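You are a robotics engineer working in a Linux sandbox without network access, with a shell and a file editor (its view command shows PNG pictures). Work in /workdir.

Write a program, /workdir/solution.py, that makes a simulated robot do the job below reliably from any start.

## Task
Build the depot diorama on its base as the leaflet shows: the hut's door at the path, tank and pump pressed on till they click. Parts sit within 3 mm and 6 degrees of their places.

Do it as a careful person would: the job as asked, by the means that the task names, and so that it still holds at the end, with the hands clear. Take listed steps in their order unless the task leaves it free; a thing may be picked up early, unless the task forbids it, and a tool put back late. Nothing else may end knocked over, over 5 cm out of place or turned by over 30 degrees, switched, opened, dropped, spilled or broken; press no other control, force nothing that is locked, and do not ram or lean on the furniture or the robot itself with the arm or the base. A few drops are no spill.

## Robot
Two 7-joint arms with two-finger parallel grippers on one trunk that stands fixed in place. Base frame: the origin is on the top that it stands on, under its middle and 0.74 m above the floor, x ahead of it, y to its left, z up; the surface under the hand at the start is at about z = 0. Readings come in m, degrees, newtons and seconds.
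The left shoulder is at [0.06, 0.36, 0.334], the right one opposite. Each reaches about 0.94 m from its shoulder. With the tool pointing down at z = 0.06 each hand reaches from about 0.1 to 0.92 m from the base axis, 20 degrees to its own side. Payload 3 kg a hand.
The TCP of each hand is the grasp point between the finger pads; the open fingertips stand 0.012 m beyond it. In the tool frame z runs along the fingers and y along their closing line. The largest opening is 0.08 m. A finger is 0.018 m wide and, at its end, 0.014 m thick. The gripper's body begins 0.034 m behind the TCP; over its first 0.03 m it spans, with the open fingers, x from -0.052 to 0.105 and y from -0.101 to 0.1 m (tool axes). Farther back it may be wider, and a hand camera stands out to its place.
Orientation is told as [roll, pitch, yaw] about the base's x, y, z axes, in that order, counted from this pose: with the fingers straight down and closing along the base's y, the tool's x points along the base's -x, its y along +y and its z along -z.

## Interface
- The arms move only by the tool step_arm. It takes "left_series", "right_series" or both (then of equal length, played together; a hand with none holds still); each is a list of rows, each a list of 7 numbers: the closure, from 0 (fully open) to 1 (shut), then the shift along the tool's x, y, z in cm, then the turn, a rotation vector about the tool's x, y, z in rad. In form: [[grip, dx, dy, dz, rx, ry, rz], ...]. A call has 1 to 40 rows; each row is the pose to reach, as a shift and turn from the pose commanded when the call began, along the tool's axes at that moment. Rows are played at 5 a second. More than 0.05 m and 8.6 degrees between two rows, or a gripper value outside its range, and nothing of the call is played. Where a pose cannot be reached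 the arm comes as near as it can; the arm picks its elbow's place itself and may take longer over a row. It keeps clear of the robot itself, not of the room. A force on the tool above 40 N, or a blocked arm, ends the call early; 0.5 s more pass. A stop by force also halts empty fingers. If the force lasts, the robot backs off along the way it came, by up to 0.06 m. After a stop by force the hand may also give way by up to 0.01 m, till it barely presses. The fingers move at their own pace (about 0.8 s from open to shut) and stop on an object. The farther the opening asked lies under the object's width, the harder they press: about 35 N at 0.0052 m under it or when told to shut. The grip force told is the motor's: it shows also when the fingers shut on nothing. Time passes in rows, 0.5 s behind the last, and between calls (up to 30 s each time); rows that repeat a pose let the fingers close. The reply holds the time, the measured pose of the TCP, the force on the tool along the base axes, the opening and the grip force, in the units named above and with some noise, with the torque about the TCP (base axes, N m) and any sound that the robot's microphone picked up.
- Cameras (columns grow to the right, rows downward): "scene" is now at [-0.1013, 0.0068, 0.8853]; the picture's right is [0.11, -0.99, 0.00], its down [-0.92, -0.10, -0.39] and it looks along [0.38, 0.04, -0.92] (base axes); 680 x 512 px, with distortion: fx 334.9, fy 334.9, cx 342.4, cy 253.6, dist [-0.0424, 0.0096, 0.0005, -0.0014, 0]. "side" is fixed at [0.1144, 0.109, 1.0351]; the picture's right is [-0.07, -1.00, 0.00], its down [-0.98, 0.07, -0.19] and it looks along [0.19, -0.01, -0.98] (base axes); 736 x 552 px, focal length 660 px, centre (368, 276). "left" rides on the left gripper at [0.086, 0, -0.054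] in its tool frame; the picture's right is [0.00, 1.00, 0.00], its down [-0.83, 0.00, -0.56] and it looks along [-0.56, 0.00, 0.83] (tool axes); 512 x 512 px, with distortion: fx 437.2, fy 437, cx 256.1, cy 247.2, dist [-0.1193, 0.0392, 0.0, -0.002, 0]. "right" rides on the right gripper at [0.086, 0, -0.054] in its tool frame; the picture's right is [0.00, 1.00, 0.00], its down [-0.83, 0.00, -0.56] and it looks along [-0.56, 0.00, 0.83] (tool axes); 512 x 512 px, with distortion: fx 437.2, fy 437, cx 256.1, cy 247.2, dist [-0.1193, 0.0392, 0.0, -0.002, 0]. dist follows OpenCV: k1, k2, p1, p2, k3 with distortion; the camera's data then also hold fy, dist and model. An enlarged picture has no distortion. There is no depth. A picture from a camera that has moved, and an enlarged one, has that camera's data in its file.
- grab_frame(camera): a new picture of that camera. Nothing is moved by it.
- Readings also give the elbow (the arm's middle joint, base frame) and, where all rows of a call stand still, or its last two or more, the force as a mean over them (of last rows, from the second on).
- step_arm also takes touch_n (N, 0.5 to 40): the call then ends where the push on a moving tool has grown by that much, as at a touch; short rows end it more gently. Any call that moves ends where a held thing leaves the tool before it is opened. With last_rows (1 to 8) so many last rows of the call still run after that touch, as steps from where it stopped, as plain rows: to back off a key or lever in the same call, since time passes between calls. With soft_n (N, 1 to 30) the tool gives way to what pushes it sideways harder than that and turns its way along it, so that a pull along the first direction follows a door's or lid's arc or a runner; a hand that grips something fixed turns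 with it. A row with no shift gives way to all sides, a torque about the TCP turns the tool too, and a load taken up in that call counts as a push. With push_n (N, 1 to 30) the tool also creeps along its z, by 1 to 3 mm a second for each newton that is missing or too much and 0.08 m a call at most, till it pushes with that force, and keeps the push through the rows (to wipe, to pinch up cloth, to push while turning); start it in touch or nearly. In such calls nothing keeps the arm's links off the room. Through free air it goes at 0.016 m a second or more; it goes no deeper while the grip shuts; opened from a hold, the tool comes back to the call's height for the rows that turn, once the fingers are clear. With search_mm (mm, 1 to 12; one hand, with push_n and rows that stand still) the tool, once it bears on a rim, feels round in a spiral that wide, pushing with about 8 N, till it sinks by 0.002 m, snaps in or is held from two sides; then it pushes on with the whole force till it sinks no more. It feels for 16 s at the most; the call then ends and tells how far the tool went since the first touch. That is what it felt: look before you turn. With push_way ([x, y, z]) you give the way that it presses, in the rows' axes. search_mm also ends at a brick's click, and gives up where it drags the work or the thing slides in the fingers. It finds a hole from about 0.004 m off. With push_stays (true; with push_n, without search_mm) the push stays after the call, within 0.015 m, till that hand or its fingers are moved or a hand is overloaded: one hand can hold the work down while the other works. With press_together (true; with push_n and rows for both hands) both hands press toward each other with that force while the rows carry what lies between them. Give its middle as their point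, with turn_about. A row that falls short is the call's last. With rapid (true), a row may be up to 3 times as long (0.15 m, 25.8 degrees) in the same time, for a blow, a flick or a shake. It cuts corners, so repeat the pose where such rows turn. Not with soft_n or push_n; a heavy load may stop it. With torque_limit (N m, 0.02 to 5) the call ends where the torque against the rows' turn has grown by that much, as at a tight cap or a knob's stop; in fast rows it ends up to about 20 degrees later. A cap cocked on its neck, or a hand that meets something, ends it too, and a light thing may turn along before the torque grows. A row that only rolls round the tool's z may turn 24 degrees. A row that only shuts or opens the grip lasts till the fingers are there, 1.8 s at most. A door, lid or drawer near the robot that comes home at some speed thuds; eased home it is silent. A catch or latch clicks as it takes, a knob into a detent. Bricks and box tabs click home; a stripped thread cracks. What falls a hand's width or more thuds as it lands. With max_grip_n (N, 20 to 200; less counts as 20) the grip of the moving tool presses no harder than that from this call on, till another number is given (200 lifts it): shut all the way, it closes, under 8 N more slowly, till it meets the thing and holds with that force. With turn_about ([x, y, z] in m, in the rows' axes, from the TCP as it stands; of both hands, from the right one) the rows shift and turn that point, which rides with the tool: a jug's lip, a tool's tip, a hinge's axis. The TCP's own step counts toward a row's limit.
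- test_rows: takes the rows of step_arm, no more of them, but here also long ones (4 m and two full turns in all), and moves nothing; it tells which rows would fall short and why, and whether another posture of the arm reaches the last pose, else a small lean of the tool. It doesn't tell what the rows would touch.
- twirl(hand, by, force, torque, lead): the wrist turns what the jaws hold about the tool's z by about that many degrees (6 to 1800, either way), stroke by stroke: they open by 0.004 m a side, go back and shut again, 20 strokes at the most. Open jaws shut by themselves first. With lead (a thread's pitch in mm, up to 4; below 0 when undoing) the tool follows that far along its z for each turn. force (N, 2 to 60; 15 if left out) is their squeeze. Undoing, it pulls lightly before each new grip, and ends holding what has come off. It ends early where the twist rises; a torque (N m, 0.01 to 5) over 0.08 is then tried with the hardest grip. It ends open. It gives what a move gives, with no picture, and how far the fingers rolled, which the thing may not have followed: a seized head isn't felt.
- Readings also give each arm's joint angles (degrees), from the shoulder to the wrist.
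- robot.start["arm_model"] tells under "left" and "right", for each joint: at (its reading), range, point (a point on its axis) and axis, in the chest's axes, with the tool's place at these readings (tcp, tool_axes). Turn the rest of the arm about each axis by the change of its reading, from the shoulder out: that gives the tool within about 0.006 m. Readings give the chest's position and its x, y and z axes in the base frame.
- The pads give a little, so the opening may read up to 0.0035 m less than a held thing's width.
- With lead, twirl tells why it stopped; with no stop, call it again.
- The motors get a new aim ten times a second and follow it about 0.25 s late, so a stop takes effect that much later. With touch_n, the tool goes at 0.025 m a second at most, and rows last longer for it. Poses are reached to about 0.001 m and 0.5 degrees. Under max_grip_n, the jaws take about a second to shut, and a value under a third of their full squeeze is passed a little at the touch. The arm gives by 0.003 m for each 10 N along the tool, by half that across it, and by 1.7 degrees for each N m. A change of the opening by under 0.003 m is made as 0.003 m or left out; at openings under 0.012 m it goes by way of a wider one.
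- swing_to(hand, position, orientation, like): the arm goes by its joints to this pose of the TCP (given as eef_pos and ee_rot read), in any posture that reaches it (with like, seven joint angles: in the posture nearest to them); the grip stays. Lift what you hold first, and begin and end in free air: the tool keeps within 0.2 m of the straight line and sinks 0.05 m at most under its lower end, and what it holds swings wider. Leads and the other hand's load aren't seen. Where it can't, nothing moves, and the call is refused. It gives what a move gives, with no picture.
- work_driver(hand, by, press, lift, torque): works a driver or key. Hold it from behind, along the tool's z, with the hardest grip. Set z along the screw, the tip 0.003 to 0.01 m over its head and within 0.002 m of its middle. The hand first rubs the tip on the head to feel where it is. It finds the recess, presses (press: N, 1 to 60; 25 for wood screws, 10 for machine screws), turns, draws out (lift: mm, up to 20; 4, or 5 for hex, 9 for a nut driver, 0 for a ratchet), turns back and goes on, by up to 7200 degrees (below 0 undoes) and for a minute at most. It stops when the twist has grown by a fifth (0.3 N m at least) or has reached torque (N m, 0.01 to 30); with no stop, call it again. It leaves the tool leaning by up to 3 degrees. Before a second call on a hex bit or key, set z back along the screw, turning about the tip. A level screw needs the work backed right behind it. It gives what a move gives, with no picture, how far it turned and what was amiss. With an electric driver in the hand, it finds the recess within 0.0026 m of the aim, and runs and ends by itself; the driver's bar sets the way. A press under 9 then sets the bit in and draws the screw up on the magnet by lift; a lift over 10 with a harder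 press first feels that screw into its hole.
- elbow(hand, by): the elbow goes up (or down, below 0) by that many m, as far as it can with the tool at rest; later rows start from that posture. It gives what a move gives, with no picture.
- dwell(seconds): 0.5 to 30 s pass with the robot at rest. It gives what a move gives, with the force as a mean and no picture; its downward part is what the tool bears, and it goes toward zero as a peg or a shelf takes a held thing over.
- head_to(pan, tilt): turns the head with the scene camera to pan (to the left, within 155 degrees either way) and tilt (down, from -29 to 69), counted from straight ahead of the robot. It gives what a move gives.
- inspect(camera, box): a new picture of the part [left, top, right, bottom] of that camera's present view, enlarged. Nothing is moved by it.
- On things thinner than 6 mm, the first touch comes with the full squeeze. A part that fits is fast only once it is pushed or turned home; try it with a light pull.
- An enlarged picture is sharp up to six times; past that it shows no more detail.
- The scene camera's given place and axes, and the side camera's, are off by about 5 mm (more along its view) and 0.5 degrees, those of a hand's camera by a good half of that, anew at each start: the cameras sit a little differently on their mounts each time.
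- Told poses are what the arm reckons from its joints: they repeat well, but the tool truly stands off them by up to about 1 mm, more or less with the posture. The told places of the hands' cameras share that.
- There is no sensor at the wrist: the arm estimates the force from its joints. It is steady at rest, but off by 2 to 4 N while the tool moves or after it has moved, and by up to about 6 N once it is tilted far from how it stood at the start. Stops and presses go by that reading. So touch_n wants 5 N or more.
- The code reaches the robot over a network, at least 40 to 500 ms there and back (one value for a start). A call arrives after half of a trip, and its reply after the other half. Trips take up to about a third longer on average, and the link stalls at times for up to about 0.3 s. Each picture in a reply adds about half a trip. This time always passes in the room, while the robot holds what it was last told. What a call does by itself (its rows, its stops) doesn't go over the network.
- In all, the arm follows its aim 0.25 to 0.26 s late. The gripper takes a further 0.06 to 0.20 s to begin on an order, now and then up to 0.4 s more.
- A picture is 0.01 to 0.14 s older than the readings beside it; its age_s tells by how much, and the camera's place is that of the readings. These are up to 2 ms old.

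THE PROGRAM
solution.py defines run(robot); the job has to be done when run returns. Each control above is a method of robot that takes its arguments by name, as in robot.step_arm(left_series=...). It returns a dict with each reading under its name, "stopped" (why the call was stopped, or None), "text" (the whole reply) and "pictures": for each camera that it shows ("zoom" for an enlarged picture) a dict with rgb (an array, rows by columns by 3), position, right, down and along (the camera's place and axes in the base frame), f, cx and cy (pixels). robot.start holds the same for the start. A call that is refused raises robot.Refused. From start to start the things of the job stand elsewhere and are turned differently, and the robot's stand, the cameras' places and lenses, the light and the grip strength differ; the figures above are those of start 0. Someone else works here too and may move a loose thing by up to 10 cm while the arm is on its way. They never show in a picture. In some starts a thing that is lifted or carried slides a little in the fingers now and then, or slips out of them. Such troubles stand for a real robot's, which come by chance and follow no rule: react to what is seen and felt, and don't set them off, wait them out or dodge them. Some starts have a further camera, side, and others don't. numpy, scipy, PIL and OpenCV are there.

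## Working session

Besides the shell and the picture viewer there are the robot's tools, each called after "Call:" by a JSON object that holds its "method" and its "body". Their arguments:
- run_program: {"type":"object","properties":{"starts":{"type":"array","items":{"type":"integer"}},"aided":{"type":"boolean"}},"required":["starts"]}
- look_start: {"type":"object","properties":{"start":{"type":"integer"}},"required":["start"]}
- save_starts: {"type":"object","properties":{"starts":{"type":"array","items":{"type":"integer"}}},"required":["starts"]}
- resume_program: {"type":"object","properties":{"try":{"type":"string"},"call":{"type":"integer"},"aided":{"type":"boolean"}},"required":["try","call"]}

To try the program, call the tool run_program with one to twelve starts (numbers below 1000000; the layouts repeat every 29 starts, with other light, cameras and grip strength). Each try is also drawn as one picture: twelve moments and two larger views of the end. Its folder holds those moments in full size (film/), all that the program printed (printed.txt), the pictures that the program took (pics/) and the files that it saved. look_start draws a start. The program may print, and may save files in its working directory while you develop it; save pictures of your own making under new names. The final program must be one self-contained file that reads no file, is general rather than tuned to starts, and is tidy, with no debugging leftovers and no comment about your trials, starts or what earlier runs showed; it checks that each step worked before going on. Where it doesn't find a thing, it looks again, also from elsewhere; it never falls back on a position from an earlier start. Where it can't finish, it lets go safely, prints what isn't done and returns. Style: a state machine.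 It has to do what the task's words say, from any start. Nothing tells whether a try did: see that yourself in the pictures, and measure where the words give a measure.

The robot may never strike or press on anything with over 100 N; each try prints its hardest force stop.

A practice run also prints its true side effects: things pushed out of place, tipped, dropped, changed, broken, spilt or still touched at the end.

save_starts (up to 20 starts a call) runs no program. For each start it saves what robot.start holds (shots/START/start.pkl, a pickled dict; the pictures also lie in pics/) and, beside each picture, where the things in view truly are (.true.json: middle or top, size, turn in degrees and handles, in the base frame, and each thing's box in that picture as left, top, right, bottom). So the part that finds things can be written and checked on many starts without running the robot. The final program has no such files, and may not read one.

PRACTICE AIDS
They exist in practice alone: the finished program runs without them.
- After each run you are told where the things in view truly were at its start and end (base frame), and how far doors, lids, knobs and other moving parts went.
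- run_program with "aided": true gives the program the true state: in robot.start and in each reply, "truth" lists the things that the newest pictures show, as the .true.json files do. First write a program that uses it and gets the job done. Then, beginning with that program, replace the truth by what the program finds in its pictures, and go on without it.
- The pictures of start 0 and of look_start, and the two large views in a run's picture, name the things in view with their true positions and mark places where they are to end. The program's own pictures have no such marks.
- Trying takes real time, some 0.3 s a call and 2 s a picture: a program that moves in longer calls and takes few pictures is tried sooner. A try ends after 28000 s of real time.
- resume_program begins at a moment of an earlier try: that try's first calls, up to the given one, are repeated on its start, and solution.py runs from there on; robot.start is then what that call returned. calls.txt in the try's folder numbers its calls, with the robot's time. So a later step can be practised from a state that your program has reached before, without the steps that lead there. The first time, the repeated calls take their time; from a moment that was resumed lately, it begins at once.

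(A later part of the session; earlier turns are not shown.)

```bash
cd /workdir && ls -la . src dev runs | head -120 && wc -l src/*.py
```

```text
.:
total 84
drwxr-xr-x  8 agent agent  4096 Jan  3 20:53 .
drwxr-xr-x 22 root  root   4096 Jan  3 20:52 ..
drwxr-xr-x  3 agent agent  4096 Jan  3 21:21 dev
drwxr-xr-x  2 agent agent  4096 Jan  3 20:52 pics
drwxr-xr-x 21 agent agent  4096 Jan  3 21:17 runs
drwxr-xr-x 42 agent agent  4096 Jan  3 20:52 shots
-rw-r--r--  1 agent agent 42262 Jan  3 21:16 solution.py
drwxr-xr-x  2 agent agent  4096 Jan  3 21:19 src
drwxr-xr-x  3 agent agent  4096 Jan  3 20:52 start0

dev:
total 19604
drwxr-xr-x 3 agent agent     4096 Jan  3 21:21 .
drwxr-xr-x 8 agent agent     4096 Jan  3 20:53 ..
-rw-r--r-- 1 agent agent     3002 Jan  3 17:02 W0.pkl
drwxr-xr-x 2 agent agent     4096 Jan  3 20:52 __pycache__
-rw-r--r-- 1 agent agent     1686 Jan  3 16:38 ba.pkl
-rw-r--r-- 1 agent agent     2866 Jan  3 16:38 ba.py
-rw-r--r-- 1 agent agent      385 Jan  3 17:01 build.py
-rw-r--r-- 1 agent agent      785 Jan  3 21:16 edit.py
-rw-r--r-- 1 agent agent     2306 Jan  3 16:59 greens.py
-rw-r--r-- 1 agent agent     1288 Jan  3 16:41 meas.py
-rw-r--r-- 1 agent agent     1469 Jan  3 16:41 meas2.py
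-rw-r--r-- 1 agent agent      754 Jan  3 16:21 mont.py
-rw-r--r-- 1 agent agent 19800128 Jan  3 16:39 mosaic.npy
-rw-r--r-- 1 agent agent     1670 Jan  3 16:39 mosaic.py
-rw-r--r-- 1 agent agent      654 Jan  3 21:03 ortho.py
-rw-r--r-- 1 agent agent     1796 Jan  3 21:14 side.py
-rw-r--r-- 1 agent agent    50817 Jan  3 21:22 sol.py
-rw-r--r-- 1 agent agent      773 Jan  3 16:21 survey.py
-rw-r--r-- 1 agent agent     1936 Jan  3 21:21 t_col.py
-rw-r--r-- 1 agent agent     2396 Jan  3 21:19 t_det.py
-rw-r--r-- 1 agent agent     1320 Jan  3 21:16 t_fing.py
-rw-r--r-- 1 agent agent     1526 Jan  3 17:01 t_fit.py
-rw-r--r-- 1 agent agent     1091 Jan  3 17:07 t_kin.py
-rw-r--r-- 1 agent agent     1098 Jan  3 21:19 tmp.py
-rw-r--r-- 1 agent agent   103779 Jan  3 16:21 truth0.pkl
-rw-r--r-- 1 agent agent     1246 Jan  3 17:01 viz.py
-rw-r--r-- 1 agent agent     2344 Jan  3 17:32 x_fine.py
-rw-r--r-- 1 agent agent     3464 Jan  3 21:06 x_show.py
-rw-r--r-- 1 agent agent      743 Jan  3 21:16 x_survey.py
-rw-r--r-- 1 agent agent     2515 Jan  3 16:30 xlib.py

runs:
total 92
drwxr-xr-x 21 agent agent  4096 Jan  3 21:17 .
drwxr-xr-x  8 agent agent  4096 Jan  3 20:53 ..
drwxr-xr-x  3 agent agent  4096 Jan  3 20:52 002_start1
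drwxr-xr-x  2 agent agent  4096 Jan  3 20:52 004_start0
drwxr-xr-x  2 agent agent  4096 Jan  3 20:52 005_start0
drwxr-xr-x  2 agent agent  4096 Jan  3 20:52 006_start0
drwxr-xr-x  2 agent agent 12288 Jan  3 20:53 007_start0
drwxr-xr-x  2 agent agent  4096 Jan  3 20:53 008_start0
drwxr-xr-x  4 agent agent  4096 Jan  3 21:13 009_start0
drwxr-xr-x  4 agent agent  4096 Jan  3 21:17 010_start1
drwxr-xr-x  4 agent agent  4096 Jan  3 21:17 010_start11
drwxr-xr-x  4 agent agent  4096 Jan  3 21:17 010_start12
drwxr-xr-x  4 agent agent  4096 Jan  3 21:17 010_start18
drwxr-xr-x  4 agent agent  4096 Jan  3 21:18 010_start20
drwxr-xr-x  4 agent agent  4096 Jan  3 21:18 010_start21
drwxr-xr-x  4 agent agent  4096 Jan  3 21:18 010_start24
drwxr-xr-x  4 agent agent  4096 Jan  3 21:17 010_start25
drwxr-xr-x  4 agent agent  4096 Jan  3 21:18 010_start27
drwxr-xr-x  4 agent agent  4096 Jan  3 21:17 010_start5
drwxr-xr-x  4 agent agent  4096 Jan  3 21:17 010_start6
drwxr-xr-x  4 agent agent  4096 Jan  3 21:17 010_start9

src:
total 76
drwxr-xr-x 2 agent agent  4096 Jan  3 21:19 .
drwxr-xr-x 8 agent agent  4096 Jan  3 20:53 ..
-rw-r--r-- 1 agent agent  2197 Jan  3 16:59 a_head.py
-rw-r--r-- 1 agent agent 17375 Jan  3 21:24 b_shapes.py
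-rw-r--r-- 1 agent agent 11671 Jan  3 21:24 c_vision.py
-rw-r--r-- 1 agent agent  8801 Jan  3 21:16 d_arm.py
-rw-r--r-- 1 agent agent  5111 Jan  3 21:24 e_rig.py
-rw-r--r-- 1 agent agent  8606 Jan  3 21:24 f_search.py
   87 src/a_head.py
  329 src/b_shapes.py
  226 src/c_vision.py
  169 src/d_arm.py
  106 src/e_rig.py
  150 src/f_search.py
 1067 total
```

```bash
cd /workdir && cat src/a_head.py src/b_shapes.py
```

```text
"""Builds the depot diorama in the order of its leaflet.

The kit is found in the head and hand cameras by matching solid models of its
parts. Each part is picked, measured in the hand, aimed at its seat by sight
and eased home by touch. A state machine (class Builder) runs the steps and
checks each of them.
"""
import itertools

import cv2
import numpy as np
from scipy.optimize import least_squares
from scipy.spatial import ConvexHull, cKDTree
from scipy.spatial.transform import Rotation

MM = 0.001
HANDS = ('left', 'right')
X, Y, Z = np.eye(3)


# ---------------------------------------------------------------- geometry

def unit(v):
    v = np.asarray(v, float)
    return v / (np.linalg.norm(v, axis=-1, keepdims=True) + 1e-12)


def frame(rot=None, at=(0, 0, 0)):
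    pose = np.eye(4)
    if rot is not None:
        pose[:3, :3] = rot
    pose[:3, 3] = at
    return pose


def shift(x=0.0, y=0.0, z=0.0):
    return frame(at=(x, y, z))


def turn(axis, degrees):
    return frame(cv2.Rodrigues(unit(axis) * np.radians(degrees))[0])


def inverse(pose):
    return frame(pose[:3, :3].T, -pose[:3, :3].T @ pose[:3, 3])


def apply(pose, points):
    return np.asarray(points) @ pose[:3, :3].T + pose[:3, 3]


def from_twist(v):
    return frame(cv2.Rodrigues(np.array(v[3:6], float))[0], v[:3])


def to_twist(pose):
    return np.r_[pose[:3, 3], Rotation.from_matrix(pose[:3, :3]).as_rotvec()]


def gap(a, b):
    """Distance (m) and angle (degrees) between two poses."""
    v = to_twist(inverse(a) @ b)
    return np.linalg.norm(v[:3]), np.degrees(np.linalg.norm(v[3:]))


def blend(a, b, share):
    return a @ from_twist(to_twist(inverse(a) @ b) * share)


def angle_between(u, v):
    return np.degrees(np.arccos(np.clip(unit(u) @ unit(v), -1, 1)))


def swing_onto(u, v):
    """The smallest turn that takes direction u to direction v."""
    axis = np.cross(unit(u), unit(v))
    if np.linalg.norm(axis) < 1e-9:
        axis = np.cross(u, X if abs(unit(u)[0]) < 0.9 else Y)
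    return turn(axis, angle_between(u, v))


def about(point, rotation):
    return frame(at=point) @ rotation @ frame(at=-np.asarray(point))


def other(hand):
    return HANDS[1 - HANDS.index(hand)]
# ------------------------------------------------------ solid models (in mm)

# Colour of a face that looks up, on a scale where the bare table is 128 grey.
PAINT = {
    'table': (128, 128, 128), 'ground': (123, 103, 75), 'grass': (72, 89, 51),
    'stone': (130, 126, 120), 'post': (66, 53, 42), 'plinth': (56, 44, 36),
    'hole': (28, 20, 14), 'steel': (118, 114, 110), 'board': (57, 71, 89),
    'holder': (112, 90, 60), 'wall': (168, 157, 128), 'frame': (175, 172, 168),
    'glass': (30, 36, 42), 'door': (42, 68, 45), 'tile': (104, 51, 42),
    'gable': (130, 117, 94), 'brick': (119, 81, 62), 'iron': (36, 36, 38),
    'timber': (74, 60, 50), 'tank': (72, 98, 119), 'hoop': (32, 35, 38),
    'red': (128, 42, 38), 'cream': (168, 158, 142), 'picket': (160, 156, 149),
    'fir': (44, 66, 42), 'bark': (62, 51, 42), 'foot': (110, 106, 98),
    'paper': (185, 180, 175), 'figure': (92, 78, 56), 'rubber': (44, 44, 45), 'robot': (150, 150, 152),
}
MATERIALS = list(PAINT)
ALBEDO = np.array([PAINT[m] for m in MATERIALS], float)
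FILM = 0.02


def block(x, y, z):
    return np.array(list(itertools.product(x, y, z)), float)


def slab(cx, cy, wx, wy, z0, z1):
    return block((cx - wx / 2, cx + wx / 2), (cy - wy / 2, cy + wy / 2), (z0, z1))


def lathe(profile, cx=0.0, cy=0.0, sides=16):
    a = np.arange(sides) * 2 * np.pi / sides
    widen = 2 / (1 + np.cos(np.pi / sides))
    return np.vstack([np.c_[cx + widen * r * np.cos(a), cy + widen * r * np.sin(a),
                            np.full(sides, z)] for r, z in profile])


def prism(outline, z0, z1):
    outline = np.reshape(outline, (-1, 2))
    return np.vstack([np.c_[outline, np.full(len(outline), z)] for z in (z0, z1)])


def rod(a, b, radius):
    a, b = np.array(a, float), np.array(b, float)
    along = lathe([(radius, 0), (radius, np.linalg.norm(b - a))], sides=6)
    return apply(swing_onto(Z, b - a), along) + a


def fan(material, outline, z):
    """A painted patch of any star shape, as thin triangles."""
    rim = np.reshape(outline, (-1, 2))
    return [(material, prism([rim.mean(0), p, q], z - FILM, z))
            for p, q in zip(rim, np.roll(rim, 1, 0))]


class Solid:
    """A rigid body made of coloured convex pieces."""

    def __init__(self, pieces, spacing=3.0):
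        self.pieces, self.hulls, self.materials, self.spacing = pieces, [], [], spacing * MM
        planes, edges, normals = [], [], []
        for material, points in pieces:
            points = np.unique(np.round(points, 4), axis=0) * MM
            hull = ConvexHull(points)
            _, first, face = np.unique(np.round(hull.equations * [1, 1, 1, 100], 3) + 0.0, axis=0,
                                       return_index=True, return_inverse=True)
            for i, k in itertools.product(range(len(face)), range(3)):
                j = hull.neighbors[i, k]
                if i < j and face[i] != face[j]:
                    edges.append(points[np.delete(hull.simplices[i], k)])
                    normals.append(hull.equations[[i, j], :3])
            planes.append(hull.equations[first])
            self.hulls.append(hull)
            self.materials.append(MATERIALS.index(material))
        self.materials = np.array(self.materials)
        self.corners = [h.points[h.vertices] for h in self.hulls]
        self.planes = np.vstack(planes)
        self.plane_count = np.array([len(p) for p in planes])
        self.plane_start = np.cumsum(self.plane_count) - self.plane_count
        edges, normals = np.array(edges), np.array(normals)
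        long_enough = np.linalg.norm(edges[:, 0] - edges[:, 1], axis=1) > 0.3 * MM
        self.edges, self.edge_normals = edges[long_enough], normals[long_enough]
        self.centres = np.array([(c.min(0) + c.max(0)) / 2 for c in self.corners])
        self.radii = np.array([np.linalg.norm(c - m, axis=1).max()
                               for c, m in zip(self.corners, self.centres)])
        points = np.vstack(self.corners)
        self.outer = points[ConvexHull(points).vertices]
        self.low, self.high = points.min(0), points.max(0)
        self.centre = (self.low + self.high) / 2
        self.radius = np.linalg.norm(points - self.centre, axis=1).max()
        self._skin = None

    def cast(self, origin, rays):
        """First hits of unit rays: their indices, depths, materials and normals."""
        to = self.centre - origin
        near = np.flatnonzero(to @ to - (rays @ to) ** 2 <= self.radius ** 2)
        to = self.centres - origin
        ray, piece = np.nonzero((to * to).sum(1) - (rays[near] @ to.T) ** 2 <= self.radii ** 2)
        if not len(ray):
            return ray, np.zeros(0), ray, np.zeros((0, 3))
        ray, count = near[ray], self.plane_count[piece]
        start = np.cumsum(count) - count
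        plane = np.arange(count.sum()) + np.repeat(self.plane_start[piece] - start, count)
        slope = np.einsum('ij,ij->i', self.planes[plane, :3], rays[np.repeat(ray, count)])
        slope[slope == 0] = 1e-12
        depth = -(self.planes[:, :3] @ origin + self.planes[:, 3])[plane] / slope
        entering = np.where(slope < 0, depth, -np.inf)
        enter = np.maximum.reduceat(entering, start)
        leave = np.minimum.reduceat(np.where(slope > 0, depth, np.inf), start)
        face = np.maximum.reduceat(np.where(entering == np.repeat(enter, count), plane, -1), start)
        hit = np.flatnonzero((enter < leave) & (enter > 0))
        hit = hit[np.lexsort((enter[hit], ray[hit]))]
        hit = hit[np.unique(ray[hit], return_index=True)[1]]
        return ray[hit], enter[hit], self.materials[piece[hit]], self.planes[face[hit], :3]

    def distance(self, points):
        """A lower bound of the points' distance from the body; below 0 inside."""
        beyond = points @ self.planes[:, :3].T + self.planes[:, 3]
        return np.maximum.reduceat(beyond, self.plane_start, axis=1).min(1)

    @property
    def skin(self):
        """Points spread over the surface."""
        if self._skin is None:
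            points = []
            for hull in self.hulls:
                for a, b, c in hull.points[hull.simplices]:
                    n, m = (int(np.linalg.norm(v - a) / self.spacing * 1.5) + 1 for v in (b, c))
                    u, v = np.meshgrid(np.linspace(0, 1, n + 1), np.linspace(0, 1, m + 1))
                    inside = u + v <= 1 + 1e-9
                    points.append(a + np.outer(u[inside], b - a) + np.outer(v[inside], c - a))
            points = np.vstack(points)
            points = points[np.argsort(-np.linalg.norm(points - self.centre, axis=1))]
            cells = np.round(points / self.spacing).astype(int)
            self._skin = points[np.unique(cells, axis=0, return_index=True)[1]]
        return self._skin


GROUND = 24.0
HUT = (-62.0, 42.0)
TOWER = (62.0, 56.0)
PUMP_PIN = (28.2, -28.0)
TREE_HOLE = (104.0, -6.0)
POLE_SOCKET = (-116.0, -34.0)
FENCE_SEATS = ((2.2, -82.0), (92.2, -82.0))
SQUARE = list(itertools.product((-1, 1), repeat=2))
LAWNS = (
    '-38.8 -84 -34.6 -92.1 -22 -94.7 -7.6 -95 8.1 -95.8 20 -93 34.4 -91.9 39.6 -87.9 41.8 -83.7 '
    '40.6 -80.3 31.5 -76.7 9.1 -72.6 -7 -72.2 -31.2 -76.9 -38.2 -80.5',
    '133.8 -83.9 120.5 -76.6 98.9 -71.8 72.8 -73.9 56.4 -76.1 48.4 -79.8 49.8 -84.3 56.8 -91.7 '
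    '71.2 -93.1 83.2 -95.2 99 -96.1 112.6 -94.8',
    '-115.2 -22.5 -126.4 -26.2 -131.3 -33 -134 -40 -136 -47.8 -133.2 -56.5 -126.8 -69.4 '
    '-119.9 -74.2 -113.3 -73.8 -110 -70.4 -106.2 -63.5 -101.8 -57.7 -102.8 -47.8 -102.5 -39.2 '
    '-104.9 -31.6 -109.2 -24.4',
    '-119.9 -74.2 -127.7 -77.2 -128.8 -80.6 -131.8 -84.2 -129.7 -87.8 -126.3 -91.2 -115.7 -94.8 '
    '-109.3 -94.8 -101.9 -93.2 -95.6 -88.2 -91.9 -84.1 -93.8 -80.4 -102.2 -75.4 -113.3 -73.8',
    '112.6 27 95.3 23.8 90.2 13 83.1 4.9 83 -20.7 89.2 -30.4 96.7 -38.4 103.6 -44.1 113.1 -45.2 '
    '120.3 -37.6 129.4 -32 133.8 -20.7 135.4 -7.7 131.8 4 129.2 16.2 119.9 19.8',
    '115.8 93.7 109.1 93 102.2 90.7 96.8 86.3 91.8 79.9 91.8 71.9 96.8 61 102.1 53 116.3 50.4 '
    '122.3 53.6 132.2 64.5 130.8 72.3 130.8 79.5 127.8 85.7',
    '6.1 95.4 0.7 92.8 -2.4 88.6 -4.6 76.9 -4.8 69.7 -2.8 63.4 5.7 58 10.9 57.2 19.2 64 21 69.5 '
    '20.4 82.3 18.2 87.6 15.5 91.2 10.3 95.6')


def make_base():
    paint, ring, hole = (GROUND + k * FILM for k in (1, 2, 3))
    pieces = [('plinth', slab(0, 0, 280, 204, 0, 10)), ('ground', slab(0, 0, 274, 198, 10, GROUND)),
              ('stone', slab(*HUT, 94.2, 62.2, GROUND, paint)),
              ('stone', slab(*PUMP_PIN, 36.3, 26.2, GROUND, paint)),
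              ('steel', lathe([(3.5, GROUND), (3.5, GROUND + 8), (2.5, GROUND + 10)], *PUMP_PIN)),
              ('ground', lathe([(7.5, paint), (7.5, ring)], *POLE_SOCKET)),
              ('hole', slab(*POLE_SOCKET, 12.6, 8.6, ring, hole))]
    pieces += [('stone', slab(HUT[0], -2.45 - 14.02 * k, 22.2, 11.3, GROUND, paint)) for k in range(7)]
    for lawn in LAWNS:
        pieces += fan('grass', [float(v) for v in lawn.split()], paint)
    holes = [(TOWER[0] + 17 * a, TOWER[1] + 17 * b, 3.25) for a, b in SQUARE]
    holes += [(x + side, y, 3.25) for x, y in FENCE_SEATS for side in (-28, 28)]
    for x, y, r in holes + [(*TREE_HOLE, 5.1)]:
        pieces += [('ground', lathe([(r + 1.55, paint), (r + 1.55, ring)], x, y)),
                   ('hole', lathe([(r, ring), (r, hole)], x, y))]
    for a, b in SQUARE:
        for xs, ys in (((-7, 7), (2.8, 7)), ((2.8, 7), (-7, 2.8)), ((-2.8, 2.8), (-2.8, 2.8)),
                       ((-7, -2.8), (-7, -2.8))):
            pieces.append(('post', block(HUT[0] + a * (50 + np.array(xs)),
                                         HUT[1] + b * (34 + np.array(ys)), (GROUND, 68))))
    return Solid(pieces, 4)


def make_wall(length, windows):
    def painted(material, x, width, z0, z1, layer):
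        return material, slab(x, 0, width, 5 + 0.2 * layer, z0, z1)
    pieces = [('wall', slab(0, 0, length, 5, 0, 56))]
    for x in windows:
        pieces.append(painted('frame', x, 20, 21, 43, 1))
        pieces += [painted('glass', x + 4.6 * a, 7.8, 27.6 + 5.1 * b, 36.4 + 5.1 * b, 2)
                   for a, b in SQUARE]
    if not windows:
        pieces += [painted('frame', 0, 26, 1, 48.5, 1), painted('door', 0, 21.5, 1, 46, 2)]
    return Solid(pieces)


def make_roof():
    def section(points, half):
        return np.array([(x, y, z) for x in (-half, half) for y, z in points], float)
    pieces = [('gable', section([(-37, 8), (37, 8), (0, 29)], 53.5)),
              ('gable', slab(0, 0, 93, 61, 0, 8)),
              ('brick', slab(0, 0, 22, 22, 22, 48)),
              ('hole', lathe([(5.3, 48), (5.3, 48 + FILM)]))]
    pieces += [('tile', section([(s * 40, 6.5), (s * 40.5, 7.6), (0, 30.5), (0, 29)], 55)) for s in (-1, 1)]
    return Solid(pieces)


def make_trestle():
    pieces = [('timber', slab(0, 0, 46, 46, 73, 85)),
              ('steel', lathe([(3.5, 85), (3.5, 93), (2.5, 95)]))]
    for a, b in SQUARE:
        pieces.append(('timber', lathe([(1.7, 0), (2.9, 2), (2.9, 73)], 17 * a, 17 * b, 10)))
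        pieces += [('timber', rod((17 * a, 17 * b, 22), (x, y, 68), 1))
                   for x, y in ((-17 * a, 17 * b), (17 * a, -17 * b))]
    return Solid(pieces)


def make_tank():
    pieces = [('tank', lathe([(22.2, 0), (22.2, 33)], sides=32)),
              ('tank', lathe([(23, 33), (23, 34.2), (0.5, 42)], sides=32)),
              ('hole', lathe([(4, -FILM), (4, 0)]))]
    pieces += [('hoop', lathe([(22.5, z - 0.75), (22.5, z + 0.75)], sides=32)) for z in (14, 22.2, 30.4)]
    return Solid(pieces)


def make_pump():
    return Solid([('red', lathe([(10.2, 0), (10.2, 4.5), (8.5, 6.5)])),
                  ('red', lathe([(8.5, 6.5), (8.5, 30.5)])),
                  ('cream', lathe([(8.65, 22.5), (8.65, 27.5)])),
                  ('red', lathe([(8.5, 30.5), (9.4, 31.7), (9.4, 36.5), (4, 39.5)])),
                  ('cream', lathe([(3, 39.5), (6.3, 41.3), (7.8, 45), (6.2, 49), (2, 51)], sides=12)),
                  ('hole', lathe([(4, -FILM), (4, 0)]))], 2)


def make_pipe():
    return Solid([('iron', lathe([(3.6, 0), (5, 1.8), (5, 34)])),
                  ('iron', lathe([(8.2, 34), (8.2, 35.7), (0.8, 41)]))], 2)


def make_tree():
    tiers = [('fir', lathe([(23 - 3.05 * k, 48 + 12 * k), (0.3, 78 + 12 * k)])) for k in range(5)]
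    return Solid([('bark', lathe([(3.7, 0), (4.9, 1.8), (4.9, 48)]))] + tiers)


def make_pole():
    foot = np.vstack([slab(0, 0, 10.4, 6.4, 0, 22.5), slab(0, 0, 12, 6.4, 1, 21.5), slab(0, 0, 10.4, 8, 1, 21.5)])
    pieces = [('foot', foot), ('bark', lathe([(3.9, 22.5), (3.3, 140)]))]
    for width, z, stands in ((40, 130, (10, 17)), (30, 116, (5, 12))):
        pieces.append(('bark', slab(0, 0, width, 4, z - 2, z + 2)))
        pieces += [('picket', lathe([(1.3, z + 2), (2, z + 4.5), (1, z + 7.5)], s * x, 0, 6))
                   for x in stands for s in (-1, 1)]
    return Solid(pieces, 2)


def make_fence():
    pieces = [('picket', lathe([(1.8, 0), (3, 1.8), (3, 48.2), (1.8, 50)], x, 0)) for x in (-28, 28)]
    pieces += [('picket', slab(0, 0, 70, 3, z, z + 3)) for z in (23, 37)]
    outline = ((-2, 18), (2, 18), (2, 44), (0, 47), (-2, 44))
    for k in (-5, -3, -2, -1, 0, 1, 2, 3, 5):
        pieces.append(('picket', np.array([(7 * k + x, y, z) for x, z in outline for y in (-2.4, 2.4)])))
    return Solid(pieces, 2)


def make_board(holders):
    a = np.radians(np.arange(0, 91, 30))
    rim = [(sx * (80 + 10 * c), sy * (140 + 10 * s)) for sx, sy in SQUARE for c, s in zip(np.cos(a), np.sin(a))]
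    return Solid([('board', prism(rim, 0, 8))] + [('holder', slab(x, y, wx, wy, 8, top))
                                                  for x, y, wx, wy, top in holders], 4)


def make_leaflet():
    face = shift(0, -96, 1) @ turn(X, 62)
    prop = np.array([(x, y, z) for x in (-210, 210) for y, z in ((-93, 0), (45, 262), (96, 0))], float)
    figures = (((74, 11), (168, 11), (168, 79), (74, 79)), ((-92, 32), (-10, 13), (13, 49), (-10, 72), (-72, 78)),
               ((-201, 209), (-143, 194), (-128, 220), (-183, 231)))
    return Solid([('paper', prop), ('paper', apply(face, block((-210, 210), (0, 300), (-2, 0))))]
                 + [('figure', apply(face, prism(outline, 0, FILM))) for outline in figures], 10)


def make_mast():
    post = np.vstack([slab(8, 0, 32, 26, 90, 91), slab(-165, 0, 32, 26, 850, 851)])
    return Solid([('robot', piece) for piece in (lathe([(50, 0), (50, 50)]), post, block((-120, 72), (-28, 28), (50, 97)),
                                                 block((-170, -70), (-50, 50), (850, 950)))], 8)


def make_fingers(opening):
    """Both fingers in the tool's frame, so many mm apart."""
    tip = [(s * x, z) for x, z in ((8.8, -5.6), (8.8, 8.4), (7.7, 10.7), (5.6, 12.2)) for s in (-1, 1)]
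    pad, back = (np.array([(x, y, z) for x, z in tip for y in ys]) for ys in ((0, 9.45), (9.45, 14.2)))
    shank = np.vstack([block((-8.8, 8.8), (8.4, 14.2), (-5.6,)), block((-10.4, 10.4), (19, 25.5), (-24,))])
    pieces = [('rubber', pad), ('robot', back), ('robot', shank),
              ('robot', block((-10.4, 10.4), (12, 25.5), (-35, -24)))]
    return Solid([(material, (points + (0, opening / 2, 0)) * (1, side, 1))
                  for material, points in pieces for side in (-1, 1)])


WALLS = ('window wall', 'end wall', 'door wall')
FIXTURES = ('base', 'yard board', 'hut board', 'leaflet')
BOARD_TOP = 8
HOLDERS = {'hut board': (('window wall', 0, 125), ('end wall', 0, 73), ('door wall', 0, 21), ('end wall', 0, -31)),
           'yard board': (('pole', -55, 125), ('fence', -39, -61), ('fence', -39, -121))}
SOLIDS = {
    'base': make_base(), 'window wall': make_wall(94, (-22, 22)), 'door wall': make_wall(94, ()),
    'end wall': make_wall(62, (0,)), 'roof': make_roof(), 'pipe': make_pipe(),
    'trestle': make_trestle(), 'tank': make_tank(), 'pump': make_pump(), 'tree': make_tree(),
    'pole': make_pole(), 'fence': make_fence(), 'leaflet': make_leaflet(),
    'hut board': make_board([(0, y + s, 52, 6, 22) for _, _, y in HOLDERS['hut board'] for s in (-6, 6)]),
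    'yard board': make_board([(-55, 125, 28, 24, 24), (49, 123, 26, 26, 24), (49, -121, 26, 26, 24),
                              (-39, -61, 76, 16, 22), (-39, -121, 76, 16, 22)]),
}
PALM = Solid([('robot', block((-21, 21), (-101, 101), (-112, -35)))])
TABLE = Solid([('table', block((-100, 800), (-1500, 1500), (-30, 0)))])
MAST = make_mast()

# In how many turns about its own axis a thing looks alike; 0 for round things.
FOLDS = {**dict.fromkeys(SOLIDS, 2), **dict.fromkeys(('pipe', 'tank', 'pump', 'tree'), 0), 'trestle': 4,
         **dict.fromkeys(FIXTURES, 1)}
# The ways in which a thing can lie, beside standing upright.
LIES = {'pipe': ((Y, 84.3),), 'pump': ((Y, 91.4),), 'trestle': ((Y, 87.5), (Y, 154)),
        'tank': ((Y, 88.6), (Y, 161)), 'tree': ((Y, 107), (Y, 68)), 'pole': ((X, 90),), 'fence': ((X, 90),),
        'roof': ((X, 126), (Y, 90), (X, 180)), **dict.fromkeys(WALLS, ((X, 90),))}
# What a thing is recognised by: a board with its parts, the leaflet by its lowest figures.
LOOKS = {**SOLIDS, 'leaflet': Solid(SOLIDS['leaflet'].pieces[2:4] + [('paper', block((-92, 168), (-96, -95), (0, 1)))]),
         **{board: Solid(SOLIDS[board].pieces + [(material, points + (x, y, BOARD_TOP)) for kind, x, y in holders
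                                                 for material, points in SOLIDS[kind].pieces])
            for board, holders in HOLDERS.items()}}
```

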